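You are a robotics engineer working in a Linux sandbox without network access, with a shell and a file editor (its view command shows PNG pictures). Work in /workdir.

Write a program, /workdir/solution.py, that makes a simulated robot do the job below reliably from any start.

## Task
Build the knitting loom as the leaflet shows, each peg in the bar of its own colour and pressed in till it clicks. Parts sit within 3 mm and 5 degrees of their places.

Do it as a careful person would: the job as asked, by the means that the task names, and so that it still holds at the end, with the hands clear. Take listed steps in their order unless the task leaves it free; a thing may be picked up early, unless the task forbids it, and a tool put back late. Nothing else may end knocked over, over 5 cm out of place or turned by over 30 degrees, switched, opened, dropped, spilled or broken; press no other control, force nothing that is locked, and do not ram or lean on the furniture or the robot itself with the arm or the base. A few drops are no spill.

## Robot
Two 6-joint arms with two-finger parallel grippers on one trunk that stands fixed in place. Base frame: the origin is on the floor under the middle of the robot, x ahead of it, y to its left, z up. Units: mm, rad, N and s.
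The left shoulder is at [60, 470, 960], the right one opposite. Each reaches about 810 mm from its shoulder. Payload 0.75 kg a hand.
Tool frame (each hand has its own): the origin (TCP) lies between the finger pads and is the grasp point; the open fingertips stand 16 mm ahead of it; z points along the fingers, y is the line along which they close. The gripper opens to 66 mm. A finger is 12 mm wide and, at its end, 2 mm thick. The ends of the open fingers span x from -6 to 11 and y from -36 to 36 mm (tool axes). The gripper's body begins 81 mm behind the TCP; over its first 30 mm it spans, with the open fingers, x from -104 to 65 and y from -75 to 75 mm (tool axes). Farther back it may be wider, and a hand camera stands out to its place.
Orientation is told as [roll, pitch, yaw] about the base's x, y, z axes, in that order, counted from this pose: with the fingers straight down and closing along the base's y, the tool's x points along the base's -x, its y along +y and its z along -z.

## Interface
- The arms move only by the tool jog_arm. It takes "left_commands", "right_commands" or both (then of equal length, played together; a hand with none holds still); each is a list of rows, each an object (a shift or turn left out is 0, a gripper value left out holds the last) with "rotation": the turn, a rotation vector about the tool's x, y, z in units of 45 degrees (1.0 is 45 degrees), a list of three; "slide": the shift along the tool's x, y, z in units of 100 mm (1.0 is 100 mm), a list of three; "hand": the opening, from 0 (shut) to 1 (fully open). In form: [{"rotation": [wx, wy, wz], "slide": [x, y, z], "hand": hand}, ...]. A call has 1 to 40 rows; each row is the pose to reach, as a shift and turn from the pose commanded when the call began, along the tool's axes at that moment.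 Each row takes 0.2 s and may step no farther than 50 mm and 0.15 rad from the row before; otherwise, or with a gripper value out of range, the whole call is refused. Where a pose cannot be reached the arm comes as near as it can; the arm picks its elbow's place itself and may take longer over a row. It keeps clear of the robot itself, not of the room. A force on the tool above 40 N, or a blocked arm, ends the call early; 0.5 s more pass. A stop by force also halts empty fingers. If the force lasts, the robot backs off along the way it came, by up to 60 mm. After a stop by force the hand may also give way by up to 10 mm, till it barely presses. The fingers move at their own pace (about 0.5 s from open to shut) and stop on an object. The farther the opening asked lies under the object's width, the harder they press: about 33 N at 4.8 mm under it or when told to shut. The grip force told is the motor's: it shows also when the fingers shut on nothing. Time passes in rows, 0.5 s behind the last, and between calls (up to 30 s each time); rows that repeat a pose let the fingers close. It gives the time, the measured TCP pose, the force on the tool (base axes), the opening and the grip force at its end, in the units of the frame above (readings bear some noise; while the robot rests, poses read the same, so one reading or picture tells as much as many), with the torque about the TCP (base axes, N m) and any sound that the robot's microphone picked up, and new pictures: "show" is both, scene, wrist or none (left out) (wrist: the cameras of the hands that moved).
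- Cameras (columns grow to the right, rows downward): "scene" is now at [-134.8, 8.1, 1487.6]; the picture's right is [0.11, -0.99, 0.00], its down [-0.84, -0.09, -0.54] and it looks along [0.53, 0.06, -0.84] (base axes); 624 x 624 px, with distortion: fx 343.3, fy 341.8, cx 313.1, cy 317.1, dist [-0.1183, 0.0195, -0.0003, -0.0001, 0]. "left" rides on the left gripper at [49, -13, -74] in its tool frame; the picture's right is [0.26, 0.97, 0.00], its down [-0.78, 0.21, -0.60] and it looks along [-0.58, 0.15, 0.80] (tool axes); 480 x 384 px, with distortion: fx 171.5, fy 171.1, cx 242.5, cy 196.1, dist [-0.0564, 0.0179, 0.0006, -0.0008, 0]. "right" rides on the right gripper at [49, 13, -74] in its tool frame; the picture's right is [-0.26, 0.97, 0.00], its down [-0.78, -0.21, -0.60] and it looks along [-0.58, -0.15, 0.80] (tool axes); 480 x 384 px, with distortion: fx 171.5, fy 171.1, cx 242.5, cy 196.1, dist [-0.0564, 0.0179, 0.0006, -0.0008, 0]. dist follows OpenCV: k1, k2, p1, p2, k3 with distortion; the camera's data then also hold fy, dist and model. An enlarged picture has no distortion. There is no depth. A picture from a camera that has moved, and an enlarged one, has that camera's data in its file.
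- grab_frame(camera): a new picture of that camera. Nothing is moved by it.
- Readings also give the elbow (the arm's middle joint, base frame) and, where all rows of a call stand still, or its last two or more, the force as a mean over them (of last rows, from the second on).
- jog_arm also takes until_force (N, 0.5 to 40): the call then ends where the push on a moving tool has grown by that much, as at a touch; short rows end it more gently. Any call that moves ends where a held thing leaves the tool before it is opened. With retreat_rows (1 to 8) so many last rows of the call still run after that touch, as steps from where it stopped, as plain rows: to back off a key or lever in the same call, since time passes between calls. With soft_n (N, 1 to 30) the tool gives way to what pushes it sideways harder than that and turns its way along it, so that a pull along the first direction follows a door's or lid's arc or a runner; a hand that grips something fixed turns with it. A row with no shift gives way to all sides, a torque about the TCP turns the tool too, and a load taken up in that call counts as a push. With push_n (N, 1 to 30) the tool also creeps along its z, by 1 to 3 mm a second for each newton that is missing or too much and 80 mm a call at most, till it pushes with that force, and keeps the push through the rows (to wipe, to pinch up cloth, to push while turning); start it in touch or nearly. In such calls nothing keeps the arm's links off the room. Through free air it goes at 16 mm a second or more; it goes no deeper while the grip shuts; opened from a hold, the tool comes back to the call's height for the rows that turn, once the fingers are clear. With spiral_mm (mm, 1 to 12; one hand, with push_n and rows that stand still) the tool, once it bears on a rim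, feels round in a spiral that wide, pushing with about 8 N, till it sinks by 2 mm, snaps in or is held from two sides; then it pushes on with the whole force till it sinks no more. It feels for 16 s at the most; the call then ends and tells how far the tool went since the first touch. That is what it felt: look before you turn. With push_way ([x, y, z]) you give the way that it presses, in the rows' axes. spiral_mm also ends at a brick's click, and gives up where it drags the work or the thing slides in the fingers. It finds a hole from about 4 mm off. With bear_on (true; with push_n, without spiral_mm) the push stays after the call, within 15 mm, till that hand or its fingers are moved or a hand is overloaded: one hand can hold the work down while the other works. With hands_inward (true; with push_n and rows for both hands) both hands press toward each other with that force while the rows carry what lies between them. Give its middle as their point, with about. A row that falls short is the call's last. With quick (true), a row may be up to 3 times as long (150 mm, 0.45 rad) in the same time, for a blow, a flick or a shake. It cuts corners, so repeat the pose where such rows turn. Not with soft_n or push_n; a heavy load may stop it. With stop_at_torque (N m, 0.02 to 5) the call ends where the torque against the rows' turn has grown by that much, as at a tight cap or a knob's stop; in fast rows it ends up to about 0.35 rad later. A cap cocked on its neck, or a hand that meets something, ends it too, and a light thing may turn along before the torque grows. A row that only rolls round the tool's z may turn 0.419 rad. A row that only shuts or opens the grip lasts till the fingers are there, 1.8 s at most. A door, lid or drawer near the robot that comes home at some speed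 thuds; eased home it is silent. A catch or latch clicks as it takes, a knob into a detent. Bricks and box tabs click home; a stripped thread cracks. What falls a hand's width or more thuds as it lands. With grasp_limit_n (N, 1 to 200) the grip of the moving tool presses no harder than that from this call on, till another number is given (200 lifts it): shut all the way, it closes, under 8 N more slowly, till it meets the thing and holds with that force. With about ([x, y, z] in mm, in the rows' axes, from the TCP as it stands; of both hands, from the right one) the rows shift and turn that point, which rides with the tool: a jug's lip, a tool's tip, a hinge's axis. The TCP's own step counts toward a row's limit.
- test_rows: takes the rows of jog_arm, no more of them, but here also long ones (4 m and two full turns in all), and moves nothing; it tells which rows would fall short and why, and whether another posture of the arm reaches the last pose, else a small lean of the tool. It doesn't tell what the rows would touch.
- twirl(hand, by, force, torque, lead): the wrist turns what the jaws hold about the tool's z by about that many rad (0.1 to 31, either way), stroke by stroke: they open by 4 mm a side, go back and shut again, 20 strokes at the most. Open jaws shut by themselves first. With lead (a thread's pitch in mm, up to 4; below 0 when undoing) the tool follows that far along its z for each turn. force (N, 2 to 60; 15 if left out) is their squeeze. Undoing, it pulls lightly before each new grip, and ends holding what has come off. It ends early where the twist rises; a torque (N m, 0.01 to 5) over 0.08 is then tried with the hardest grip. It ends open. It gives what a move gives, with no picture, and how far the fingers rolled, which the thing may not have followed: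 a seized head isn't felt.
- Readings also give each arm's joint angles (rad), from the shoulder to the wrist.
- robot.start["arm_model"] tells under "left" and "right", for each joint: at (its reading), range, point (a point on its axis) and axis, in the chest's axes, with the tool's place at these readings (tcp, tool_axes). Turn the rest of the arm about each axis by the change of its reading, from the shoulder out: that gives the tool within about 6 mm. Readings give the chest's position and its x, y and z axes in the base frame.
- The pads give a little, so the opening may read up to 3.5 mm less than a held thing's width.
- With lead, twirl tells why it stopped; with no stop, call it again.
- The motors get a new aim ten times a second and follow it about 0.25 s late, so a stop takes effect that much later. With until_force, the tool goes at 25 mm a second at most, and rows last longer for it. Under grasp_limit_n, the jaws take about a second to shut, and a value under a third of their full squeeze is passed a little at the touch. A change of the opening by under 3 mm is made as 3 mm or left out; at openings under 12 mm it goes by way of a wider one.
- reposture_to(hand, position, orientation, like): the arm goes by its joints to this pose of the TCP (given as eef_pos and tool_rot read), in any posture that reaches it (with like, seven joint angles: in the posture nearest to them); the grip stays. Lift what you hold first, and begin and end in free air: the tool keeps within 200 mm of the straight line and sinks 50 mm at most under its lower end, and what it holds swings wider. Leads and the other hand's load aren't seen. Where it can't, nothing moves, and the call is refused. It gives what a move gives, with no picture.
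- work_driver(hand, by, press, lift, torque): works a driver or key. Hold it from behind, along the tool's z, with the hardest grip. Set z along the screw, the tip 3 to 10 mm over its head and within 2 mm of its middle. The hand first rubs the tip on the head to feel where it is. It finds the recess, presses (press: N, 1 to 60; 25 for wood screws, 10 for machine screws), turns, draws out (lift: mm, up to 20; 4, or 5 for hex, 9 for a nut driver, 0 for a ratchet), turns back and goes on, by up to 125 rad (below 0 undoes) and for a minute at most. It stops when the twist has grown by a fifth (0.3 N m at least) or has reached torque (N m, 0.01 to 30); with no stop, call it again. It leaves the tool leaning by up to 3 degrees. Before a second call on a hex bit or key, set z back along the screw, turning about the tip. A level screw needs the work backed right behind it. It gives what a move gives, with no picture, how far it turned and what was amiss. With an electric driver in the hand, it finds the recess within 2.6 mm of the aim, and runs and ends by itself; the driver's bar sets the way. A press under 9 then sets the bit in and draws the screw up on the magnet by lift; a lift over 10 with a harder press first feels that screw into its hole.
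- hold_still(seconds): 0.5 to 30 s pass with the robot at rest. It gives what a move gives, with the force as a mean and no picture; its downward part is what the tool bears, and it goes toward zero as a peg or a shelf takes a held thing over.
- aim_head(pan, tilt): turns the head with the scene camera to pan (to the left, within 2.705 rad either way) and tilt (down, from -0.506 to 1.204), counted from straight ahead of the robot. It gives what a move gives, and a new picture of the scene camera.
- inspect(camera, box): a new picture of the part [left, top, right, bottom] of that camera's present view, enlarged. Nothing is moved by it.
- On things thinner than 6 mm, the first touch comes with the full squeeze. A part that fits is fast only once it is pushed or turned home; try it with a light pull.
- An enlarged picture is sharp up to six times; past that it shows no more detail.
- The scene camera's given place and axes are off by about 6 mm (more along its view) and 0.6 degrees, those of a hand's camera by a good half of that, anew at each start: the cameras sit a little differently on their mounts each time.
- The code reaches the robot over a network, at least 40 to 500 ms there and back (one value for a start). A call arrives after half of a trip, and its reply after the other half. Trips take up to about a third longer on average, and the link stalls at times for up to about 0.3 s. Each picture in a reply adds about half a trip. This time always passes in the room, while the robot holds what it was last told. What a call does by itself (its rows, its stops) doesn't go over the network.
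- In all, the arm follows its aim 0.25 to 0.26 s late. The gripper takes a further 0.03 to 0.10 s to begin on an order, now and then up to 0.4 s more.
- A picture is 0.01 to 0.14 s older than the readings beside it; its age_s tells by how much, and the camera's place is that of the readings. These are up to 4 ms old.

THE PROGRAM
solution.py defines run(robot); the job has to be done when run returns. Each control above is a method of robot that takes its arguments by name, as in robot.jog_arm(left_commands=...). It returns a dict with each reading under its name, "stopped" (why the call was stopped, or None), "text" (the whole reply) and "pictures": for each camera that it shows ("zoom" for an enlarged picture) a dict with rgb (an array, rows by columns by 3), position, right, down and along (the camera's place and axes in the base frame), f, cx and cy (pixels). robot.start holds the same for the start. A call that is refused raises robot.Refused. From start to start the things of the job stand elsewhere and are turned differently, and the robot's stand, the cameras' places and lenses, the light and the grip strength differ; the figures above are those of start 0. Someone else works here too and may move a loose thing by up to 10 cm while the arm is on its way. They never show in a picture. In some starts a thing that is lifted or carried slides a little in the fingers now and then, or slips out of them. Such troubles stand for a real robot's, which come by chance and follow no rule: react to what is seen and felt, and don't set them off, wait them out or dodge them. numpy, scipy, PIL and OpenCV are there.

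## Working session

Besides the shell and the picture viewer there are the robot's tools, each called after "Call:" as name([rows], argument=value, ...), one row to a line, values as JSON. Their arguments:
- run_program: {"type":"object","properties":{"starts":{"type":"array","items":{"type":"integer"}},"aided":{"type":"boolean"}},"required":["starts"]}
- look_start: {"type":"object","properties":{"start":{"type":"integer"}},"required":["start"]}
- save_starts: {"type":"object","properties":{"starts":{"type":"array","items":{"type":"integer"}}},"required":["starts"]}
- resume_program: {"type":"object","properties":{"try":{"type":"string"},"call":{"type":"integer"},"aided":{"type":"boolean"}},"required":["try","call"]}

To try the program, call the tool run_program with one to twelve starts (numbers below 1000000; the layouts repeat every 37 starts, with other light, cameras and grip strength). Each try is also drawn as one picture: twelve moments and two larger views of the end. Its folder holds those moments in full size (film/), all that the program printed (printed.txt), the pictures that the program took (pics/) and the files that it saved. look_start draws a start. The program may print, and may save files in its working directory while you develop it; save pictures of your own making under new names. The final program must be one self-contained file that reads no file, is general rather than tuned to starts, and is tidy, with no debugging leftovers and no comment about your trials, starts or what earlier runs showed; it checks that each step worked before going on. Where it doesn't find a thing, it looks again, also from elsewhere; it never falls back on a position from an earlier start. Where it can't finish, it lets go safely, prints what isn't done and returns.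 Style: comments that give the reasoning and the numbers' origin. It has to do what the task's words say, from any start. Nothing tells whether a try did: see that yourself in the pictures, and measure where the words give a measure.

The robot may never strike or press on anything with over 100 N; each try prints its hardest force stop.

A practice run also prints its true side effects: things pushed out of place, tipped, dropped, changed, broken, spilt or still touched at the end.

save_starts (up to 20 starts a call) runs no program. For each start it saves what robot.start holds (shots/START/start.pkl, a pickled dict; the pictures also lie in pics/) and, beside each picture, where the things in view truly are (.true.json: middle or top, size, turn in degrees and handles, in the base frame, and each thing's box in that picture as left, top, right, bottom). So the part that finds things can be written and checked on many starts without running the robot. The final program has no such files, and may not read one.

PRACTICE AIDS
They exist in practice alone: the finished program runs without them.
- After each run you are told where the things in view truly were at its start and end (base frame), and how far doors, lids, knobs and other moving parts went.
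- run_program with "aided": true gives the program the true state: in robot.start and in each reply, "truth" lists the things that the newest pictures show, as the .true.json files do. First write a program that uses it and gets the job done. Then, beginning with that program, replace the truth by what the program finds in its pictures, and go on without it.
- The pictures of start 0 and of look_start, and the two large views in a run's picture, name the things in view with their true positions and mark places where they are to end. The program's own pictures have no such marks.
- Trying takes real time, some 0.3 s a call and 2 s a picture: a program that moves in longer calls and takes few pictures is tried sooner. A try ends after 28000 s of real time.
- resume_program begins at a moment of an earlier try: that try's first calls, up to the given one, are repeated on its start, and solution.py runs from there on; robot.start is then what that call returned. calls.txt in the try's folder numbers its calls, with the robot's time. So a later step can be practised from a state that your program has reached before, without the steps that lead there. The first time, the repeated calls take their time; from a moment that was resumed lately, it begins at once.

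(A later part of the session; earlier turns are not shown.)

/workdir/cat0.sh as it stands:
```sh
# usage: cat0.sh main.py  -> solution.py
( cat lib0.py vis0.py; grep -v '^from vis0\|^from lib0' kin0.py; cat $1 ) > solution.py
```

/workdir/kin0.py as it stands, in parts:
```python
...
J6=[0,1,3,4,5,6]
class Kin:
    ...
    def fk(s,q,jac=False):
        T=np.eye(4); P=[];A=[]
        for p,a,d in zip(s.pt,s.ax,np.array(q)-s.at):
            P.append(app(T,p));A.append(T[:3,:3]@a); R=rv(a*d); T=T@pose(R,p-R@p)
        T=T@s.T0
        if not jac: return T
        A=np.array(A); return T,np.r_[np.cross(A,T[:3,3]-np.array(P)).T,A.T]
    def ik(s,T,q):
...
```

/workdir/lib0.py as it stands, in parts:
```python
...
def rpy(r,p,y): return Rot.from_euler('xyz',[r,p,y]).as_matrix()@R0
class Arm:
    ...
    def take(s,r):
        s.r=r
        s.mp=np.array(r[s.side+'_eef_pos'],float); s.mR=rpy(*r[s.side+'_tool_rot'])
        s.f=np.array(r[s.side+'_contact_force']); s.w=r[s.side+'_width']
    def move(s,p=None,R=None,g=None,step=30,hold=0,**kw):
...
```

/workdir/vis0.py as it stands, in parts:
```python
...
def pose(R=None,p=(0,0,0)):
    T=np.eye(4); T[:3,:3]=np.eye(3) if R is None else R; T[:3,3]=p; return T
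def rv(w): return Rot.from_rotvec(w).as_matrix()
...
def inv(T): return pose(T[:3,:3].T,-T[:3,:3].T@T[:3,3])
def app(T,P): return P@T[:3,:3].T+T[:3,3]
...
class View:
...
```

Call:
run_program(starts=[2,3], aided=true)

```text
start 2: the program ran to its end; ended at 51 s after 60 calls; force stops 0; side effects: none; picture: runs/009_start2/film.png
truly, at the start (base frame, mm): loom bar middle [425.0, 167.0, 749.0], turned 6.0 degrees; loom bar middle [479.0, 81.0, 749.0], turned -3.0 degrees; loom bar middle [357.0, 63.0, 749.0], turned 91.0 degrees; loom bar middle [615.0, 146.0, 749.0], turned 123.0 degrees; loom peg middle [447.0, -72.0, 770.0], turned 72.0 degrees; loom peg middle [550.0, -105.0, 770.0], turned 72.0 degrees; loom peg middle [425.0, -25.0, 770.0], turned 72.0 degrees; loom peg middle [528.0, -58.0, 770.0], turned 72.0 degrees; loom peg middle [493.0, -47.0, 770.0], turned 72.0 degrees; loom peg middle [596.0, -80.0, 770.0], turned 72.0 degrees; loom peg middle [516.0, -94.0, 770.0], turned 72.0 degrees; loom peg middle [584.0, -117.0, 770.0], turned 72.0 degrees; loom peg middle [459.0, -36.0, 770.0], turned 72.0 degrees; loom peg middle [482.0, -83.0, 770.0], turned 72.0 degrees; loom peg middle [562.0, -69.0, 770.0], turned 72.0 degrees; loom peg middle [413.0, -61.0, 770.0], turned 72.0 degrees
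truly, at the end (base frame, mm): loom bar middle [425.0, 167.0, 749.0], turned 6.0 degrees; loom bar middle [479.0, 81.0, 749.0], turned -3.0 degrees; loom bar middle [357.0, 63.0, 749.0], turned 91.0 degrees; loom bar middle [615.0, 146.0, 749.0], turned 123.0 degrees; loom peg middle [447.0, -72.0, 770.0], turned 72.0 degrees; loom peg middle [425.0, -25.0, 770.0], turned 72.0 degrees; loom peg middle [528.0, -58.0, 770.0], turned 72.0 degrees; loom peg middle [493.0, -47.0, 770.0], turned 72.0 degrees; loom peg middle [596.0, -80.0, 770.0], turned 72.0 degrees; loom peg middle [516.0, -94.0, 770.0], turned 72.0 degrees; loom peg middle [459.0, -36.0, 770.0], turned 72.0 degrees; loom peg middle [482.0, -83.0, 770.0], turned 72.0 degrees; loom peg middle [562.0, -69.0, 770.0], turned 72.0 degrees; loom peg middle [413.0, -61.0, 770.0], turned 72.0 degrees; peg holder middle [505.0, -71.0, 750.0], turned -18.0 degrees; loom leaflet middle [524.0, 353.0, 873.0], turned -8.0 degrees

start 3: the program ran to its end; ended at 53 s after 60 calls; force stops 0; side effects: none; picture: runs/009_start3/film.png
truly, at the start (base frame, mm): loom bar middle [460.0, 190.0, 749.0], turned 9.0 degrees; loom bar middle [464.0, 98.0, 749.0], turned -32.0 degrees; loom bar middle [332.0, 164.0, 749.0], turned 84.0 degrees; loom bar middle [611.0, 116.0, 749.0], turned 85.0 degrees; loom peg middle [457.0, -103.0, 770.0], turned 106.0 degrees; loom peg middle [561.0, -74.0, 770.0], turned 106.0 degrees; loom peg middle [412.0, -76.0, 770.0], turned 106.0 degrees; loom peg middle [516.0, -47.0, 770.0], turned 106.0 degrees; loom peg middle [482.0, -57.0, 770.0], turned 106.0 degrees; loom peg middle [586.0, -27.0, 770.0], turned 106.0 degrees; loom peg middle [527.0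, -83.0, 770.0], turned 106.0 degrees; loom peg middle [596.0, -64.0, 770.0], turned 106.0 degrees; loom peg middle [447.0, -66.0, 770.0], turned 106.0 degrees; loom peg middle [492.0, -93.0, 770.0], turned 106.0 degrees; loom peg middle [551.0, -37.0, 770.0], turned 106.0 degrees; loom peg middle [423.0, -113.0, 770.0], turned 106.0 degrees
truly, at the end (base frame, mm): loom bar middle [460.0, 190.0, 749.0], turned 9.0 degrees; loom bar middle [464.0, 98.0, 749.0], turned -32.0 degrees; loom bar middle [332.0, 164.0, 749.0], turned 84.0 degrees; loom bar middle [611.0, 116.0, 749.0], turned 85.0 degrees; loom peg middle [457.0, -103.0, 770.0], turned 106.0 degrees; loom peg middle [561.0, -74.0, 770.0], turned 106.0 degrees; loom peg middle [412.0, -76.0, 770.0], turned 106.0 degrees; loom peg middle [516.0, -47.0, 770.0], turned 106.0 degrees; loom peg middle [482.0, -57.0, 770.0], turned 106.0 degrees; loom peg middle [586.0, -27.0, 770.0], turned 106.0 degrees; loom peg middle [527.0, -83.0, 770.0], turned 106.0 degrees; loom peg middle [596.0, -64.0, 770.0], turned 106.0 degrees; loom peg middle [447.0, -66.0, 770.0], turned 106.0 degrees; loom peg middle [492.0, -93.0, 770.0], turned 106.0 degrees; loom peg middle [551.0, -37.0, 770.0], turned 106.0 degrees; loom peg middle [423.0, -113.0, 770.0], turned 106.0 degrees
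```

```bash
cd /workdir; python3 -c "import matplotlib; print(matplotlib.__version__)"; cat > plot.py <<'E'
import numpy as np,cv2
def plot(series,title='',W=300,H=240):
    im=np.full((H,W,3),255,np.uint8); X=np.concatenate([s[0] for s in series]);Y=np.concatenate([s[1] for s in series])
    x0,x1,y0,y1=X.min(),X.max(),Y.min(),Y.max()
    f=lambda x,y:(int(10+(x-x0)/(x1-x0+1e-9)*(W-20)),int(H-20-(y-y0)/(y1-y0+1e-9)*(H-40)))
    if y0<0<y1: cv2.line(im,f(x0,0),f(x1,0),(200,200,200),1)
    for s,c in zip(series,[(255,0,0),(0,0,255),(0,150,0),(0,0,0),(200,0,200),(0,150,200)]):
        P=[f(x,y) for x,y in zip(*s)]
        for a,b in zip(P[:-1],P[1:]): cv2.line(im,a,b,c,1)
        for a in P: cv2.circle(im,a,2,c,-1)
    cv2.putText(im,f'{title} y {y0:.1f}..{y1:.1f}',(3,12),0,.4,(0,0,0),1); cv2.putText(im,f'x {x0:.1f}..{x1:.1f}',(3,H-4),0,.4,(0,0,0),1)
    return im
E
python3 - <<'E'
import pickle,numpy as np,cv2,glob
from plot import plot
Ls=[pickle.load(open(d+'/log.pkl','rb')) for d in sorted(glob.glob('runs/009*'))]
ims=[]
for j in range(6):
    S=[]
    for L in Ls:
        c=np.array([l[0][j] for l in L])*1e3;q=np.array([l[1][j] for l in L])*1e3; S.append((q-q[0],c-q))
    ims.append(plot(S,f'j{j} c-m vs m',400,300))
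cv2.imwrite('m.png',np.vstack([np.hstack(ims[:3]),np.hstack(ims[3:])]))
E
```

```text
Traceback (most recent call last):
  File "<string>", line 1, in <module>
    import matplotlib; print(matplotlib.__version__)
    ^^^^^^^^^^^^^^^^^
ModuleNotFoundError: No module named 'matplotlib'
```

View /workdir/m.png

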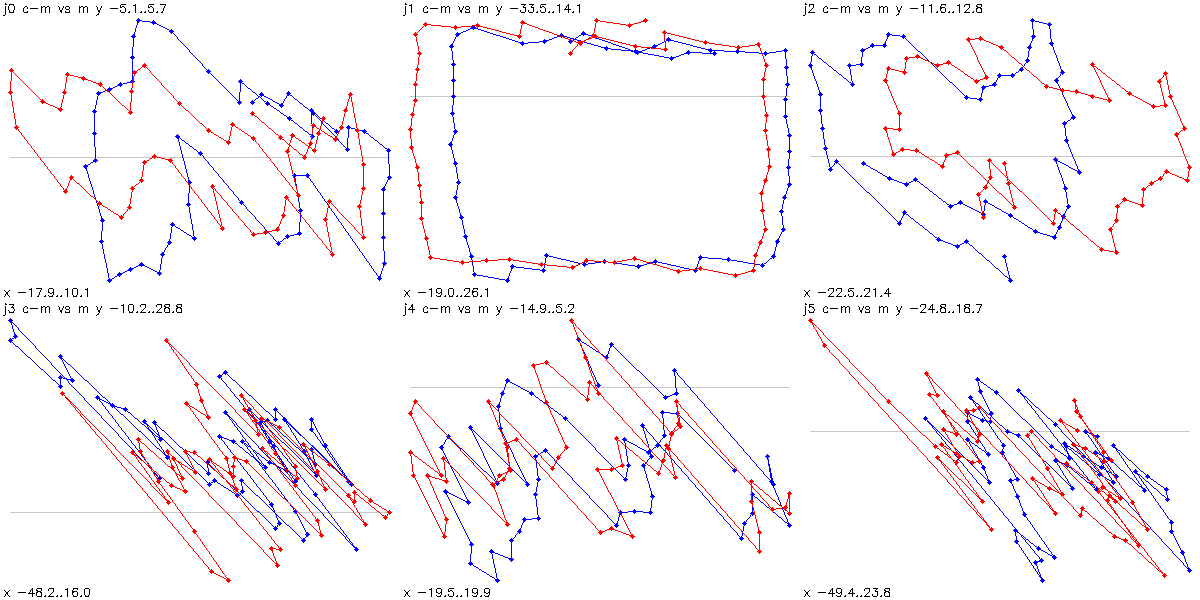

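```bash
cd /workdir; cat > t6.py <<'E'
from kin0 import *
from vis0 import View
import pickle,sys
np.set_printoptions(suppress=True,precision=2,linewidth=170,sign=' ')
L=pickle.load(open('runs/008_start1/log.pkl','rb'))
X=None
for tag,r in L[6:24]:
    Tm=pose(rpy(*r['right_tool_rot']),r['right_eef_pos']); C=View(r['pictures']['right']).T
    Y=inv(Tm)@C
    if X is None: X=Y; print(X)
    D=Y@inv(X); Tc=pose(r['cmd'][1],r['cmd'][0]); E=inv(Tc)@C@inv(X)
    print(D[:3,3],Rot.from_matrix(D[:3,:3]).as_rotvec()*1e3,'| cam-tool vs cmd',E[:3,3],Rot.from_matrix(E[:3,:3]).as_rotvec()*1e3)
E
python3 t6.py
```

```text
[[ -0.26  -0.77  -0.58  48.21]
 [  0.97  -0.21  -0.15  13.32]
 [ -0.    -0.6    0.8  -73.86]
 [  0.     0.     0.     1.  ]]
[-0.  0. -0.] [ 0.  0.  0.] | cam-tool vs cmd [ 11.59   2.76  11.7 ] [-5.34 26.99  2.59]
[-0.29 -0.03  0.25] [ 0.95  0.17 -2.29] | cam-tool vs cmd [ 3.12  1.92  3.62] [-2.69  8.15  2.69]
[-0.2  -0.11  0.22] [ 1.05  0.4  -2.08] | cam-tool vs cmd [ 3.33  1.78  3.62] [-2.59  8.38  2.91]
[-0.38  0.36  0.37] [-0.4  -0.37 -2.61] | cam-tool vs cmd [ 4.51  2.15  2.96] [-2.6   7.62  1.55]
[-0.21  0.06  0.01] [-0.21 -0.86 -3.11] | cam-tool vs cmd [ 3.4   1.62  1.06] [-1.4   4.13  1.03]
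[-0.06  0.26  0.43] [ 0.47 -1.31 -1.99] | cam-tool vs cmd [ 1.48  1.4  -0.5 ] [-0.83 -0.32  0.49]
[-0.    0.2   0.37] [ 0.46 -0.52 -1.9 ] | cam-tool vs cmd [ 0.33 -0.25  0.14] [-0.84 -0.52  0.58]
[ 0.02  0.25  0.52] [ 0.39 -1.12 -3.36] | cam-tool vs cmd [-0.5  -1.75  0.99] [-0.79 -0.13  0.77]
[-0.   -0.08  0.27] [-1.35 -0.52 -2.94] | cam-tool vs cmd [ 1.36 -2.09  2.61] [-1.54  4.47  1.21]
[-0.05  0.32  0.31] [ 1.03  0.05 -1.84] | cam-tool vs cmd [ 3.11 -0.8   4.69] [-2.18  8.04  2.32]
[-0.31  0.57  0.05] [ 0.09 -1.54 -1.54] | cam-tool vs cmd [ 4.52 -1.07  3.77] [-1.55  8.44  3.45]
[-0.33  0.38  0.36] [ 0.1  -1.21 -2.52] | cam-tool vs cmd [ 4.12 -1.12  2.65] [-0.54  6.78  2.46]
[-0.19  0.07  0.36] [-0.5   0.13 -3.32] | cam-tool vs cmd [ 2.11 -1.09  0.85] [ 0.32  3.12  0.81]
[-0.11  0.02  0.38] [ 0.6  -0.33 -1.82] | cam-tool vs cmd [ 0.55  0.2   1.75] [ 0.29  2.67  0.66]
[ 0.05 -0.72  0.32] [-0.64 -0.17 -1.97] | cam-tool vs cmd [-0.34  1.09  2.64] [-1.95  2.82  0.52]
[-0.18  0.17  0.32] [ 0.52  0.32 -2.55] | cam-tool vs cmd [ 1.97  1.75  4.42] [-3.68  8.3   1.62]
[-0.22  0.18  0.37] [ 0.87 -1.36 -1.98] | cam-tool vs cmd [ 3.33  1.43  6.07] [-3.34  8.63  2.19]
[-0.1  -0.06  0.22] [-0.57 -0.77 -3.44] | cam-tool vs cmd [ 4.64  1.05  7.63] [-2.78  9.22  0.73]
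```

```bash
cd /workdir; cat > e1.py <<'E'
LOG=[]
def run(robot):
    R=Arm(robot,'right'); R.quiet=1; k=Kin(robot.start,'right')
    X=inv(pose(R.mR,R.mp))@View(robot.start['pictures']['right']).T
    R.move([360,-60,900],rpy(0,-0.6,0.95))
    r=R.move([380,20,840],rpy(0,-0.6,0.95),show='wrist')
    def T(): return View(R.r['pictures']['right']).T@inv(X)
    q=k.ik(T(),np.array(R.r['right_joint angles'])[J6]); c0=k.ik(pose(R.R,R.p),q)
    amp=np.array([1,3,1.5,1.5,1.5,1.5])*1e-3
    seq=list(range(0,8))+list(range(8,-18,-1))+list(range(-18,6))
    for s in seq:
        c=c0+amp*s*np.array([1,1,-1,1,1,1]); U=k.fk(c); R.move(U[:3,3],U[:3,:3],show='wrist'); q=k.ik(T(),q)
        LOG.append((c,q,R.f,np.array(R.r['right_ft_torque']),R.r['clock']))
    pickle.dump(LOG,open('log.pkl','wb'))
    P=[]
    R.move([400,20,800],g=0,hold=2)
    for z in list(range(770,715,-4))+list(range(718,800,8)):
        r=R.move([400,20,z],show='wrist'); q=k.ik(T(),q); c=k.ik(pose(R.R,R.p),q)
        P.append((c,q,R.f,np.array(R.r['right_ft_torque']),r))
        if r['stopped']: print(r['text']); break
    pickle.dump(P,open('press.pkl','wb'))
E
sh cat0.sh e1.py
```

```text
(no output)
```

Call:
run_program(starts=[3], aided=true)

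```text
start 3: the program ran to its end; ended at 71 s after 73 calls; force stops 1, the hardest at 40 N; side effects: none; picture: runs/010_start3/film.png
truly, at the start (base frame, mm): loom bar middle [460.0, 190.0, 749.0], turned 9.0 degrees; loom bar middle [464.0, 98.0, 749.0], turned -32.0 degrees; loom bar middle [332.0, 164.0, 749.0], turned 84.0 degrees; loom bar middle [611.0, 116.0, 749.0], turned 85.0 degrees; loom peg middle [457.0, -103.0, 770.0], turned 106.0 degrees; loom peg middle [561.0, -74.0, 770.0], turned 106.0 degrees; loom peg middle [412.0, -76.0, 770.0], turned 106.0 degrees; loom peg middle [516.0, -47.0, 770.0], turned 106.0 degrees; loom peg middle [482.0, -57.0, 770.0], turned 106.0 degrees; loom peg middle [586.0, -27.0, 770.0], turned 106.0 degrees; loom peg middle [527.0, -83.0, 770.0], turned 106.0 degrees; loom peg middle [596.0, -64.0, 770.0], turned 106.0 degrees; loom peg middle [447.0, -66.0, 770.0], turned 106.0 degrees; loom peg middle [492.0, -93.0, 770.0], turned 106.0 degrees; loom peg middle [551.0, -37.0, 770.0], turned 106.0 degrees; loom peg middle [423.0, -113.0, 770.0], turned 106.0 degrees
truly, at the end (base frame, mm): loom bar middle [460.0, 190.0, 749.0], turned 9.0 degrees; loom bar middle [464.0, 98.0, 749.0], turned -32.0 degrees; loom bar middle [332.0, 164.0, 749.0], turned 84.0 degrees; loom bar middle [611.0, 116.0, 749.0], turned 85.0 degrees; loom peg middle [457.0, -103.0, 770.0], turned 106.0 degrees; loom peg middle [561.0, -74.0, 770.0], turned 106.0 degrees; loom peg middle [412.0, -76.0, 770.0], turned 106.0 degrees; loom peg middle [516.0, -47.0, 770.0], turned 106.0 degrees; loom peg middle [482.0, -57.0, 770.0], turned 106.0 degrees; loom peg middle [586.0, -27.0, 770.0], turned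 106.0 degrees; loom peg middle [527.0, -83.0, 770.0], turned 106.0 degrees; loom peg middle [596.0, -64.0, 770.0], turned 106.0 degrees; loom peg middle [447.0, -66.0, 770.0], turned 106.0 degrees; loom peg middle [551.0, -37.0, 770.0], turned 106.0 degrees; loom peg middle [423.0, -113.0, 770.0], turned 106.0 degrees; peg holder middle [504.0, -70.0, 750.0], turned 16.0 degrees
clock: 71.3
left_eef_pos: [327.2, 136.8, 1054.8]
left_tool_rot: [0.012, 0.007, -0.002]
left_contact_force: [-1.0, -1.0, 0.3]
left_ft_torque: [0.0, 0.02, 0.02]
left_width: 66.0
left_grip_force: 0.1
left_joint angles: [0.895, 0.246, 0.0, 1.265, -0.002, 1.646, 0.894]
left_elbow: [141.9, 367.8, 1237.0]
right_eef_pos: [403.0, 28.1, 757.5]
right_tool_rot: [0.014, -0.621, 0.936]
right_contact_force: [0.0, 0.6, -0.5]
right_ft_torque: [0.14, -0.02, -0.04]
right_width: 0.0
right_grip_force: 0.1
right_joint angles: [0.97, 0.836, 0.0, 1.454, -0.026, 0.232, 0.052]
right_elbow: [207.9, -254.1, 1116.8]
right joints allow a turn about the tool's z of: [2.967, -3.142]
chest position: [0.0, 0.0, 959.9]
chest axes: [[1.0, 0.0001, 0.0], [-0.0001, 1.0, 0.0], [0.0, 0.0, 1.0]]
head pan, tilt: [0.148, 0.869]
stops so far: 1, the hardest at 40 N
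stopped in row 1 (right hand): the force on the tool passed its limit at 40 N (the readings are from after the stop); the commanded pose is now the measured one
```

```bash
cd /workdir; python3 - <<'E'
import pickle,numpy as np,cv2,glob
from plot import plot
Ls=[pickle.load(open(d+'/log.pkl','rb')) for d in sorted(glob.glob('runs/010*'))]
ims=[]
for j in range(6):
    S=[]
    for L in Ls:
        c=np.array([l[0][j] for l in L])*1e3;q=np.array([l[1][j] for l in L])*1e3; S.append((q-q[0],c-q))
    ims.append(plot(S,f'j{j} c-m vs m',400,250))
cv2.imwrite('m.png',np.vstack([np.hstack(ims[:3]),np.hstack(ims[3:])]))
from kin0 import *
S=pickle.load(open('shots/3/start.pkl','rb'));k=Kin(S,'right')
f=lambda a,n=6:''.join(f'{x:{n}.1f}' for x in a)
for c,q,F,M,r in pickle.load(open('runs/010_start3/press.pkl','rb')):
    T,J=k.fk(q,True); tau=J.T@np.r_[F/1000,M]
    print(f(k.fk(c)[2:3,3]),'|',f(T[:3,3]),'| c-m',f((c-q)*1e3),'| F',f(F),M,'| tau',f(tau))
E
```

```text
 770.0 |  401.2  20.2 774.1 | c-m    1.4   6.6   4.3  -0.5 -11.9   0.2 | F   -4.6  -6.3   4.1 [-0.22  0.1   0.01] | tau    0.1  -0.8   1.6  -0.0   1.1  -0.0
 766.0 |  401.2  19.8 770.1 | c-m    1.9   7.6   1.7  -2.2  -9.4   2.3 | F   -5.2  -6.9   3.3 [-0.23  0.1  -0.02] | tau    0.2  -0.1   2.2  -0.0   1.3  -0.0
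 762.0 |  401.4  20.2 766.8 | c-m    1.9   8.6   1.5  -2.6  -7.4   3.2 | F   -3.7  -5.0   3.7 [-0.19  0.16  0.  ] | tau    0.1  -0.8   1.2   0.0   0.9   0.0
 758.0 |  401.5  19.9 763.0 | c-m    2.5   9.7   0.0  -4.9  -6.8   5.8 | F   -3.1  -4.7   3.8 [-0.19  0.13 -0.01] | tau   -0.1  -0.9   1.0  -0.0   0.7   0.0
 754.0 |  401.4  20.3 759.2 | c-m    2.0   9.8   0.0  -4.0  -5.9   4.6 | F   -3.0  -4.3   3.5 [-0.15  0.19  0.01] | tau    0.0  -0.8   0.9   0.0   0.7   0.0
 750.0 |  401.4  20.3 757.1 | c-m    2.0  14.1  -0.3  -4.8 -10.8   5.3 | F   -7.0  -9.8   8.4 [-0.25  0.2  -0.01] | tau    0.1  -2.3   1.9   0.0   1.4   0.0
 746.0 |  402.0  20.8 756.9 | c-m    2.3  21.8  -3.2  -4.9  -9.4   5.9 | F   -8.5 -11.9  11.6 [-0.28  0.24 -0.03] | tau    0.1  -3.6   1.8   0.1   1.5   0.0
 742.0 |  402.4  21.5 756.9 | c-m    1.9  29.7  -4.8  -2.0 -11.8   1.6 | F   -9.9 -13.8  15.2 [-0.39  0.27 -0.02] | tau    0.1  -5.2   1.5   0.0   1.6   0.0
 738.0 |  403.2  22.7 756.7 | c-m    1.8  35.8  -3.6  -2.4 -13.4   2.1 | F  -10.3 -15.6  19.3 [-0.37  0.3   0.01] | tau   -0.3  -7.3   0.7  -0.0   1.4   0.0
 734.0 |  404.0  23.5 756.6 | c-m    2.2  43.2  -6.0  -2.2 -11.4   2.8 | F  -14.2 -20.5  23.3 [-0.48  0.37 -0.03] | tau   -0.1  -8.3   1.7   0.0   2.0   0.0
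 730.0 |  404.6  24.7 756.7 | c-m    2.0  50.6  -6.5  -4.3 -12.6   4.7 | F  -17.2 -22.8  26.3 [-0.51  0.32 -0.03] | tau    0.6  -9.5   1.9   0.0   2.2   0.0
 726.0 |  403.7  27.6 757.0 | c-m   -2.6  56.6  -3.7   5.0 -16.1  -7.8 | F    0.0   0.6  -0.5 [ 0.14 -0.02 -0.04] | tau    0.2   0.1  -0.1   0.1  -0.2   0.1
```

View /workdir/m.png

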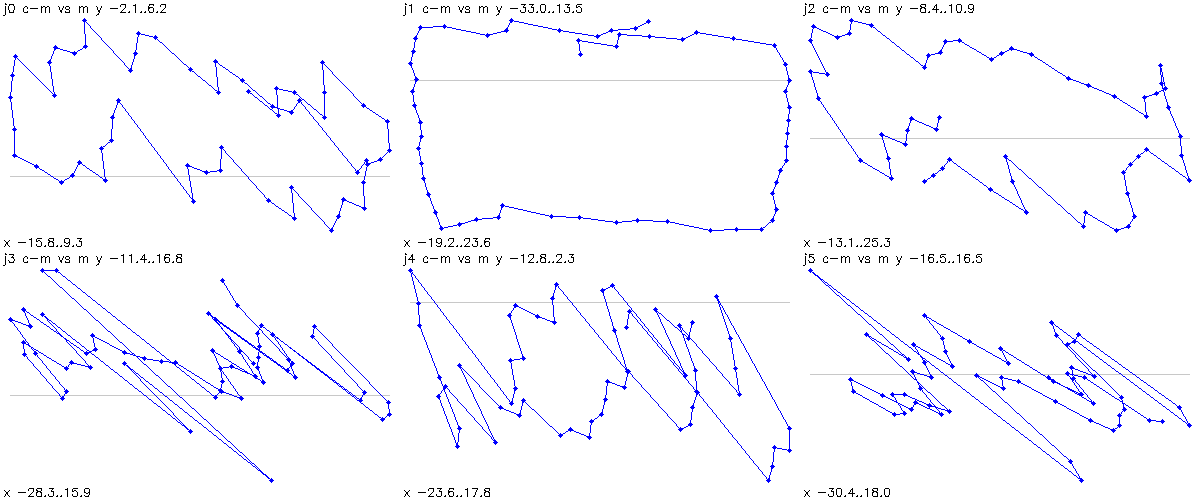

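```bash
cd /workdir; python3 - <<'E'
import pickle,numpy as np,cv2,glob
from kin0 import *
S=pickle.load(open('shots/3/start.pkl','rb'));k=Kin(S,'right')
f=lambda a,n=6:''.join(f'{x:{n}.1f}' for x in a)
L=pickle.load(open('runs/010_start3/log.pkl','rb'))
print(L[0][1])
for i,(c,q,F,M,t) in enumerate(L[:45]):
    T,J=k.fk(q,True); E=inv(k.fk(c))@T; D=inv(k.fk(L[i-1][1]))@T; C=inv(k.fk(L[i-1][0]))@k.fk(c)
    print(f((q-L[0][1])*1e3),'| err',f(E[:3,3],5),f(Rot.from_matrix(E[:3,:3]).as_rotvec()*1e3,5),'| step',f(D[:3,3],5),f(Rot.from_matrix(D[:3,:3]).as_rotvec()*1e3,5))
print(f(C[:3,3],5),f(Rot.from_matrix(C[:3,:3]).as_rotvec()*1e3,5))
E
```

```text
[ 0.99898684  0.61158197  1.53466115 -0.08199497  0.39194836  0.11446458]
   0.0   0.0   0.0   0.0   0.0   0.0 | err  -3.1 -2.3 -2.6   3.4 -6.1 -0.6 | step  -4.1 -4.1 -2.9   1.8-13.0 -4.6
   1.9  -0.2  -0.3  -5.2   0.4   5.7 | err  -4.2 -2.2 -3.8   5.2 -9.6 -3.3 | step  -0.2  0.7 -0.2   0.9 -0.5 -0.7
   1.9   4.0  -2.9   4.0   7.6   3.2 | err  -3.0 -2.4 -3.4   3.5 -3.4  0.7 | step   2.1  0.5  1.5  -2.5  9.3  6.0
   3.0   4.4  -3.3   4.6   7.6   3.0 | err  -3.9 -2.3 -4.3   3.5 -6.4 -2.0 | step   0.0  0.7  0.1  -0.9  0.0 -0.6
   5.0   7.8  -3.5   2.2   5.8   5.8 | err  -3.8 -1.9 -4.1   4.1 -8.1 -5.1 | step   1.0  1.0  1.4  -0.3  1.4 -1.1
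   5.0  11.5  -5.9  12.5  12.3   1.0 | err  -2.9 -1.9 -3.9   1.8 -3.0 -2.5 | step   1.8  0.7  1.2  -3.2  8.1  4.6
   4.8  13.1  -5.2  12.9  11.9   0.4 | err  -2.9 -2.7 -4.2   2.7 -4.2 -4.6 | step   0.9 -0.1  0.8   0.0  1.9 -0.1
   7.6  17.3  -4.9   6.9  11.3  18.0 | err  -1.9 -2.3 -3.5   4.6 -3.6  3.1 | step   1.8  1.1  1.7   1.0  3.6  9.7
   9.2  21.9  -8.0   7.1   9.8  16.8 | err  -2.7 -1.9 -3.0   4.3 -6.8 -1.3 | step   0.2  1.0  1.5  -1.1 -0.1 -2.5
   9.3  23.1 -12.2  15.8  17.8   3.8 | err  -1.5 -0.6 -1.9   0.8  1.7 -4.4 | step   0.2  0.7  0.0  -2.7  5.4 -5.0
   8.7  23.6 -13.1  15.9  17.8   3.3 | err  -0.9 -0.3 -0.8   0.3  4.4 -2.2 | step  -0.2 -0.4  0.1   0.3 -0.3  0.2
   7.9  23.1 -11.4  15.1  16.1   2.4 | err   0.3 -0.2  0.3   0.1  7.0 -1.2 | step   0.2 -0.5  0.0   0.6 -0.5 -1.0
   7.6  23.6 -13.0   1.0  16.0   9.3 | err   0.5 -0.7  1.4   4.8  8.1 -5.1 | step  -0.7 -1.2  0.0   5.6 -2.0 -5.9
   7.7  23.5 -12.8   0.5  15.5   9.7 | err   1.4 -0.1  2.5   4.0 10.8 -3.2 | step  -0.0 -0.0 -0.0   0.1 -0.4 -0.1
   6.3  23.4 -10.3   0.8   7.7   9.1 | err   1.8 -0.1  3.8   2.9  8.5 -0.4 | step  -0.4 -0.6  0.3  -0.2 -5.3  0.8
   6.0  23.2  -9.2   0.7   7.2   9.0 | err   3.1  0.4  4.9   2.2 12.0  1.7 | step   0.3 -0.2  0.1   0.2  0.5  0.1
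   5.5  23.2  -8.9   0.6   7.0   8.4 | err   4.1  0.8  6.0   1.6 15.2  3.3 | step   0.1 -0.3  0.1   0.3  0.1 -0.4
   2.8  22.6  -6.9   1.2   5.9   5.4 | err   5.4 -0.0  7.0   1.9 18.5  5.0 | step   0.4 -1.5 -0.0   1.2  0.2 -0.2
   3.0  22.2  -1.6  -4.8   0.2   0.9 | err   7.6  0.4  8.5   2.5 20.6 -3.3 | step   1.2 -0.3  0.4   1.7 -1.0-10.3
   1.3  21.7  -1.1  -3.8  -0.2  -3.8 | err   8.4  0.2  9.4   2.1 23.2 -3.7 | step  -0.1 -0.9 -0.1   0.5 -0.4 -2.4
  -1.8  22.1   0.0  -3.6  -2.1  -6.0 | err   9.7 -0.9 10.8   2.6 26.1 -1.1 | step   0.3 -1.8  0.4   1.5 -0.2  0.6
  -1.9  21.7   0.6  -3.8  -2.3  -5.8 | err  10.6 -0.2 11.7   1.8 28.9  1.0 | step   0.0 -0.1 -0.1   0.1 -0.2  0.1
  -2.8  20.5   2.0  -4.4  -2.7  -9.2 | err  11.6 -0.1 12.4   1.4 31.7 -0.2 | step   0.0 -0.6 -0.3   0.7 -0.3 -3.2
  -4.1  17.6   5.3 -22.9  -3.8   2.8 | err  12.4 -1.5 12.6   8.0 33.4 -2.4 | step  -0.0 -2.2 -0.8   7.6 -1.4 -4.1
  -3.6  14.7   6.2 -24.5  -4.1   4.2 | err  12.5 -0.7 12.5   7.3 34.1 -0.8 | step  -0.9  0.1 -1.1   0.3 -2.3 -0.4
  -8.6   9.8   7.3   2.2  -6.2 -30.4 | err  11.5 -0.9 11.8  -1.3 32.4 -4.2 | step  -1.8 -0.9 -1.8  -7.5 -4.7 -5.5
  -9.0   6.5   9.2 -15.0  -7.2 -17.8 | err  11.6 -1.6 11.7   4.1 32.4 -5.3 | step  -0.8 -1.5 -1.2   6.5 -3.0 -3.0
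  -9.1   4.1  13.0  -7.3 -11.3 -23.2 | err  12.5 -0.3 12.1  -0.0 33.1 -1.4 | step   0.0  0.6 -0.6  -3.2 -2.4  1.8
  -9.8  -0.1  15.1 -24.6 -11.7 -12.6 | err  12.3 -1.3 11.7   5.6 32.9 -4.4 | step  -1.0 -1.7 -1.5   6.7 -3.2 -4.9
  -9.5  -3.2  17.7 -18.9 -13.7 -15.1 | err  12.8  0.0 11.7   2.2 33.6  0.2 | step  -0.4  0.6 -1.0  -2.4 -2.3  2.5
 -11.2  -8.8  20.9 -21.1 -18.3 -18.3 | err  11.9 -0.4 10.9   2.4 29.8 -1.6 | step  -1.7 -1.1 -1.9   1.3 -6.9 -3.8
 -11.7  -9.2  20.7 -21.7 -14.2 -19.8 | err  13.3 -0.0 11.7   2.2 36.2 -1.2 | step   0.5 -0.4 -0.2   0.9  3.4 -1.6
 -12.4 -11.7  21.9 -26.8 -19.7 -18.4 | err  12.6 -0.0 11.9   2.9 32.2 -1.8 | step  -1.7 -0.7 -0.9   1.7 -7.0 -2.6
 -14.0 -13.6  22.9 -26.6 -20.6 -19.6 | err  13.0 -0.2 12.2   2.7 33.6  0.4 | step  -0.5 -1.0 -0.6   0.8 -1.7  0.2
 -15.5 -15.6  22.3 -22.2 -18.4 -24.8 | err  13.2 -0.1 12.4   1.0 36.3  2.7 | step  -0.7 -0.6 -0.9  -0.6 -0.3  0.3
 -15.5 -16.3  22.4 -21.7 -18.3 -25.2 | err  12.1 -0.8 11.1   2.0 32.9  0.8 | step  -0.2 -0.0 -0.3  -0.1 -0.4  0.1
 -15.8 -17.1  23.1 -25.3 -20.4 -21.2 | err  10.7 -1.9  9.9   4.3 27.6 -0.4 | step  -0.5 -0.4 -0.3   1.3 -2.4  0.8
 -15.7 -17.7  24.3 -28.3 -22.6 -17.5 | err   9.6 -2.8  8.8   6.1 22.9 -1.6 | step  -0.1 -0.1 -0.1   0.8 -1.7  0.8
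 -15.4 -17.9  24.5 -25.9 -22.7 -17.0 | err   8.7 -3.2  7.7   6.1 19.7 -1.1 | step  -0.0  0.3 -0.1  -1.0 -0.1  2.6
 -12.8 -18.3  25.3 -26.7 -23.6 -13.6 | err   7.8 -2.5  6.5   5.9 16.2 -2.6 | step   0.0  1.5 -0.1  -1.3 -0.6  0.5
 -13.2 -17.9  20.9 -19.3 -12.5 -16.3 | err   7.2 -3.1  5.2   5.5 20.5  0.0 | step   0.3  0.1 -0.3  -1.4  7.4  4.6
 -12.8 -18.0  20.1 -18.3 -12.1 -17.3 | err   6.0 -3.5  4.0   5.9 16.9 -2.4 | step  -0.4  0.3 -0.2  -0.6 -0.6 -0.4
 -11.5 -18.7  19.3 -18.7 -12.6 -14.9 | err   4.3 -3.5  2.6   6.3 11.8 -3.3 | step  -0.8  0.7 -0.4  -0.6 -2.0  1.1
 -10.8 -19.0  18.6 -14.9 -11.2 -15.8 | err   3.2 -3.5  1.4   5.6  9.3 -3.3 | step  -0.1  0.7 -0.2  -1.7  0.5  2.1
 -10.9 -18.5  19.0 -12.6 -12.8 -17.1 | err   2.5 -4.0  0.5   5.6  5.7 -4.5 | step   0.1  0.2  0.2  -1.0 -0.6  0.8
  0.9  0.7  1.1  -1.0  3.0  2.0
```

```bash
cd /workdir; cat > e1.py <<'E'
LOG=[]
def run(robot):
    R=Arm(robot,'right'); R.quiet=1; k=Kin(robot.start,'right')
    X=inv(pose(R.mR,R.mp))@View(robot.start['pictures']['right']).T
    R.move([360,-60,900],rpy(0,-0.6,0.95))
    r=R.move([380,20,830],rpy(0,-0.6,0.95),show='wrist')
    def T(): return View(R.r['pictures']['right']).T@inv(X)
    q=k.ik(T(),np.array(R.r['right_joint angles'])[J6])
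    U,J=k.fk(q,True); tang=J[:3,0]/np.linalg.norm(J[:3,0]); el=J[:3,2]-J[:3,4]; el/=np.linalg.norm(el)
    def step(d,tag):
        nonlocal q
        r=robot.jog_arm(right_commands=[{'slide':list(R.R.T@d/100)}],show='wrist'); R.p=R.p+d; R.take(r); q=k.ik(T(),q)
        LOG.append((k.ik(pose(R.R,R.p),q),q,tag,R.mp,R.mR,r['right_joint angles']))
    for i in range(3): step(np.zeros(3),'0')
    for s in [1]*8+[-1]*10: step(tang*.5*s,'t%+d'%s)
    for s in [1]*9+[-1]*13: step(el*.6*s,'e%+d'%s)
    for i in range(3): step(np.zeros(3),'0')
    pickle.dump(LOG,open('log.pkl','wb'))
E
sh cat0.sh e1.py; cat > t7.py <<'E'
import pickle,numpy as np,cv2,glob
from kin0 import *
S=pickle.load(open('shots/3/start.pkl','rb'));k=Kin(S,'right')
f=lambda a,n=6:''.join(f'{x:{n}.1f}' for x in a)
L=pickle.load(open(sorted(glob.glob('runs/*'))[-1]+'/log.pkl','rb'))
a=L[0][1][0]; Q=rv([0,0,a]).T
tip=np.array([20,0,28.])
for i,(c,q,tag,mp,mR,qr) in enumerate(L):
    print(f'{tag:4}',f((q-L[0][1])*1e3),'| c-m',f((c-q)*1e3),'| tip',f(Q@(app(k.fk(q),tip)-app(k.fk(L[0][1]),tip)),5),'| rd',f(Q@(mp+mR@tip-app(k.fk(q),tip)),5))
E
```

```text
(no output)
```

Call:
run_program(starts=[3], aided=true)

```text
start 3: the program ran to its end; ended at 46 s after 48 calls; force stops 0; side effects: none; picture: runs/011_start3/film.png
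truly, at the start (base frame, mm): loom bar middle [460.0, 190.0, 749.0], turned 9.0 degrees; loom bar middle [464.0, 98.0, 749.0], turned -32.0 degrees; loom bar middle [332.0, 164.0, 749.0], turned 84.0 degrees; loom bar middle [611.0, 116.0, 749.0], turned 85.0 degrees; loom peg middle [457.0, -103.0, 770.0], turned 106.0 degrees; loom peg middle [561.0, -74.0, 770.0], turned 106.0 degrees; loom peg middle [412.0, -76.0, 770.0], turned 106.0 degrees; loom peg middle [516.0, -47.0, 770.0], turned 106.0 degrees; loom peg middle [482.0, -57.0, 770.0], turned 106.0 degrees; loom peg middle [586.0, -27.0, 770.0], turned 106.0 degrees; loom peg middle [527.0, -83.0, 770.0], turned 106.0 degrees; loom peg middle [596.0, -64.0, 770.0], turned 106.0 degrees; loom peg middle [447.0, -66.0, 770.0], turned 106.0 degrees; loom peg middle [492.0, -93.0, 770.0], turned 106.0 degrees; loom peg middle [551.0, -37.0, 770.0], turned 106.0 degrees; loom peg middle [423.0, -113.0, 770.0], turned 106.0 degrees
truly, at the end (base frame, mm): loom bar middle [460.0, 190.0, 749.0], turned 9.0 degrees; loom bar middle [464.0, 98.0, 749.0], turned -32.0 degrees; loom bar middle [332.0, 164.0, 749.0], turned 84.0 degrees; loom bar middle [611.0, 116.0, 749.0], turned 85.0 degrees; loom peg middle [457.0, -103.0, 770.0], turned 106.0 degrees; loom peg middle [561.0, -74.0, 770.0], turned 106.0 degrees; loom peg middle [412.0, -76.0, 770.0], turned 106.0 degrees; loom peg middle [516.0, -47.0, 770.0], turned 106.0 degrees; loom peg middle [482.0, -57.0, 770.0], turned 106.0 degrees; loom peg middle [586.0, -27.0, 770.0], turned 106.0 degrees; loom peg middle [527.0, -83.0, 770.0], turned 106.0 degrees; loom peg middle [596.0, -64.0, 770.0], turned 106.0 degrees; loom peg middle [447.0, -66.0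, 770.0], turned 106.0 degrees; loom peg middle [492.0, -93.0, 770.0], turned 106.0 degrees; loom peg middle [551.0, -37.0, 770.0], turned 106.0 degrees; loom peg middle [423.0, -113.0, 770.0], turned 106.0 degrees
```

```bash
cd /workdir; python3 t7.py
```

```text
0       0.0   0.0   0.0   0.0   0.0   0.0 | c-m    2.8   8.9  -3.4  10.2  -1.2  -7.9 | tip   0.0  0.0  0.0 | rd   0.3  0.7  0.5
0       0.1   0.5  -0.9  -0.1   0.0  -0.0 | c-m    2.8   8.4  -2.5  10.3  -1.2  -7.9 | tip   0.3  0.0  0.0 | rd   0.2  0.8  0.5
0       0.2   0.4  -1.2  -0.1   0.0  -0.0 | c-m    2.7   8.5  -2.3  10.3  -1.2  -7.9 | tip   0.4  0.1  0.2 | rd   0.4  0.8  0.4
t+1     1.4   1.5  -2.7  -1.9   0.3   3.1 | c-m    2.5   7.4  -0.8  10.5  -1.4  -8.5 | tip   0.7  0.7  0.1 | rd   0.1  1.0  0.8
t+1     1.3   1.8  -3.2  -2.7   0.3   4.0 | c-m    3.6   7.2  -0.3   9.6  -1.3  -7.1 | tip   0.9  0.6  0.1 | rd   0.2  1.1  0.8
t+1     1.5   2.0  -3.6  -2.7   0.3   4.0 | c-m    4.6   7.0   0.0   8.0  -1.3  -4.6 | tip   1.0  0.7  0.1 | rd   0.2  1.1  0.8
t+1     3.3   2.0  -4.0  -5.0   0.4   8.4 | c-m    3.8   7.0   0.4   8.7  -1.2  -6.6 | tip   1.1  1.6  0.2 | rd   0.1  1.0  0.6
t+1     4.8   2.3  -4.1  -7.2   0.5  11.7 | c-m    3.4   6.7   0.4   9.2  -1.3  -7.6 | tip   1.1  2.3  0.1 | rd   0.1  1.1  0.5
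t+1     5.0   2.6  -4.3  -7.3   0.5  11.9 | c-m    4.2   6.5   0.6   7.7  -1.1  -5.4 | tip   1.1  2.4  0.0 | rd   0.2  1.1  0.5
t+1     6.6   3.4  -5.0  -9.2   0.2  16.1 | c-m    3.6   5.7   1.2   7.9  -0.8  -7.2 | tip   1.3  3.3 -0.2 | rd   0.0  1.1  0.7
t+1     7.0   3.7  -5.5  -9.6   0.5  16.5 | c-m    4.3   5.4   1.7   6.7  -0.9  -5.2 | tip   1.4  3.5 -0.2 | rd  -0.0  1.2  0.7
t-1     7.4   4.0  -6.1  -9.9   0.7  17.0 | c-m    2.8   5.1   2.3   8.7  -1.2  -8.0 | tip   1.6  3.7 -0.2 | rd  -0.1  1.1  0.7
t-1     7.4   4.6  -6.8  -9.8   0.8  16.7 | c-m    1.8   4.5   3.1  10.2  -1.4 -10.1 | tip   1.7  3.7 -0.3 | rd  -0.1  1.1  0.8
t-1     7.4   4.6  -6.8  -9.9   0.7  16.9 | c-m    0.8   4.5   3.1  11.9  -1.5 -12.7 | tip   1.7  3.6 -0.3 | rd  -0.0  1.2  0.7
t-1     7.2   5.0  -7.2  -8.8   0.8  14.8 | c-m   -0.1   4.0   3.6  12.4  -1.7 -13.0 | tip   1.8  3.6 -0.4 | rd  -0.1  1.2  0.8
t-1     7.2   5.2  -7.3  -9.0   0.9  15.1 | c-m   -1.2   3.8   3.7  14.3  -1.8 -15.8 | tip   1.8  3.6 -0.5 | rd  -0.1  1.2  0.7
t-1     7.1   5.2  -6.9  -8.8   0.8  15.0 | c-m   -2.1   3.7   3.4  15.7  -1.8 -18.0 | tip   1.6  3.6 -0.6 | rd  -0.0  1.1  0.7
t-1     4.7   5.4  -7.0  -5.4   0.9   8.4 | c-m   -0.8   3.5   3.5  14.0  -2.0 -13.8 | tip   1.6  2.4 -0.7 | rd   0.1  1.1  0.7
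t-1     4.6   5.5  -6.7  -5.3   0.7   8.3 | c-m   -1.7   3.5   3.2  15.6  -2.0 -16.2 | tip   1.5  2.3 -0.8 | rd   0.1  1.1  0.7
t-1     3.8   5.7  -6.4  -4.5   0.5   6.8 | c-m   -2.0   3.2   3.0  16.4  -1.8 -17.1 | tip   1.4  1.9 -1.1 | rd   0.1  1.1  0.7
t-1     2.9   5.0  -5.1  -3.0   0.3   4.1 | c-m   -2.1   3.9   1.7  16.5  -1.7 -16.8 | tip   1.0  1.5 -1.1 | rd   0.3  1.0  0.7
e+1     1.9   5.1  -5.0  -2.3   0.2   2.8 | c-m   -1.1   3.8   3.6  15.3  -3.6 -14.9 | tip   1.0  0.9 -1.2 | rd   0.3  1.1  0.7
e+1     1.0   5.6  -5.8  -0.4  -0.4  -0.2 | c-m   -0.1   3.3   6.4  12.9  -5.0 -11.3 | tip   1.3  0.5 -1.1 | rd   0.2  1.1  0.4
e+1     1.0   5.8  -4.3  -1.1  -1.2   1.1 | c-m   -0.0   3.1   6.8  13.0  -6.2 -12.0 | tip   0.9  0.5 -1.7 | rd  -0.1  1.0  0.3
e+1     0.7   6.4  -3.7  -1.5  -2.7   1.4 | c-m    0.3   2.6   8.2  12.9  -6.6 -11.6 | tip   0.9  0.3 -2.1 | rd  -0.1  1.2  0.4
e+1     0.6   6.8   3.0  -0.2  -7.5   0.1 | c-m    0.5   2.2   3.5  11.1  -3.8  -9.7 | tip  -0.7  0.5 -4.2 | rd  -0.0  0.9  0.6
e+1     0.6   6.5   4.6  -0.3  -8.3   0.1 | c-m    0.6   2.5   3.8  10.6  -5.0  -9.1 | tip  -1.1  0.5 -4.5 | rd   0.2  0.8  0.4
e+1     0.5   6.3   7.6  -2.1 -12.8   1.4 | c-m    0.7   2.7   2.8  11.8  -2.5  -9.7 | tip  -1.3  0.4 -5.0 | rd   0.3  1.3  0.6
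e+1     0.6   6.5   8.1  -2.4 -12.9   1.7 | c-m    0.7   2.6   4.2  11.5  -4.3  -9.4 | tip  -1.5  0.4 -5.2 | rd   0.3  1.3  0.6
e+1     0.5   6.7   9.8  -2.1 -15.4   1.4 | c-m    0.9   2.5   4.5  10.7  -3.8  -8.4 | tip  -1.6  0.4 -5.7 | rd   0.2  1.2  0.6
e-1     0.6   6.9  10.2  -2.4 -15.4   1.7 | c-m    0.7   2.2   2.2  11.5  -1.9  -9.4 | tip  -1.8  0.4 -5.9 | rd   0.1  1.1  0.6
e-1     0.5   6.8  11.1  -2.3 -15.7   1.6 | c-m    0.7   2.3  -0.7  12.0   0.5  -9.9 | tip  -2.1  0.4 -6.2 | rd   0.3  1.1  0.6
e-1     0.4   6.9  11.3  -2.5 -15.7   1.7 | c-m    0.7   2.2  -2.9  12.7   2.4 -10.6 | tip  -2.2  0.3 -6.3 | rd   0.3  1.1  0.5
e-1     0.4   6.9  11.3  -2.5 -15.6   1.7 | c-m    0.7   2.1  -4.8  13.3   4.3 -11.3 | tip  -2.2  0.3 -6.3 | rd   0.3  1.1  0.4
e-1     0.4   7.3  11.2  -2.4 -15.8   1.6 | c-m    0.6   1.6  -6.7  13.7   6.5 -11.8 | tip  -2.2  0.3 -6.5 | rd   0.4  1.0  0.6
e-1     0.7   7.2  10.1  -3.0 -10.9   2.3 | c-m    0.3   1.7  -7.5  14.9   3.5 -13.1 | tip  -2.7  0.4 -6.6 | rd   0.3  0.9  0.4
e-1     0.6   7.3   9.5  -2.7 -10.8   2.0 | c-m    0.3   1.6  -9.0  15.1   5.4 -13.5 | tip  -2.6  0.3 -6.5 | rd   0.3  0.8  0.4
e-1     0.5   7.4   8.9  -2.0  -9.4   1.9 | c-m    0.3   1.5 -10.3  15.0   6.0 -14.0 | tip  -2.6  0.3 -6.5 | rd   0.3  0.9  0.4
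e-1     0.3   7.7   4.4  -1.3  -6.1   0.9 | c-m    0.4   1.2  -7.8  14.8   4.7 -13.6 | tip  -1.7  0.2 -5.4 | rd   0.1  1.0  0.6
e-1     0.1   8.5   1.0  -0.7  -1.9   0.6 | c-m    0.5   0.4  -6.3  14.8   2.4 -13.9 | tip  -1.4  0.0 -5.1 | rd  -0.1  1.0  0.7
e-1     0.3   8.6  -3.6   0.1  -1.1  -0.6 | c-m    0.3   0.3  -3.8  14.5   3.6 -13.3 | tip   0.1  0.2 -3.6 | rd   0.1  1.1  0.7
e-1     0.2   8.8  -4.5   0.1  -0.2  -0.5 | c-m    0.3   0.0  -4.9  15.0   4.7 -14.0 | tip   0.3  0.1 -3.5 | rd   0.0  1.0  0.7
e-1     0.1   8.6  -5.1   1.8   3.1  -2.2 | c-m    0.3   0.3  -6.3  13.8   3.4 -12.9 | tip  -0.1  0.1 -3.5 | rd   0.1  0.9  0.6
0      -0.2   8.6  -5.9   2.3   3.4  -2.8 | c-m    0.6   0.3  -5.5  13.3   3.1 -12.3 | tip   0.1  0.0 -3.3 | rd   0.2  1.1  0.5
0      -0.2   8.7  -6.4   2.3   3.5  -2.8 | c-m    0.7   0.2  -4.9  13.2   3.0 -12.2 | tip   0.2 -0.0 -3.2 | rd   0.2  1.1  0.6
0      -0.3   8.8  -7.0   2.4   3.7  -2.9 | c-m    0.7   0.1  -4.4  13.1   2.8 -12.2 | tip   0.4 -0.0 -3.0 | rd   0.2  1.1  0.6
```

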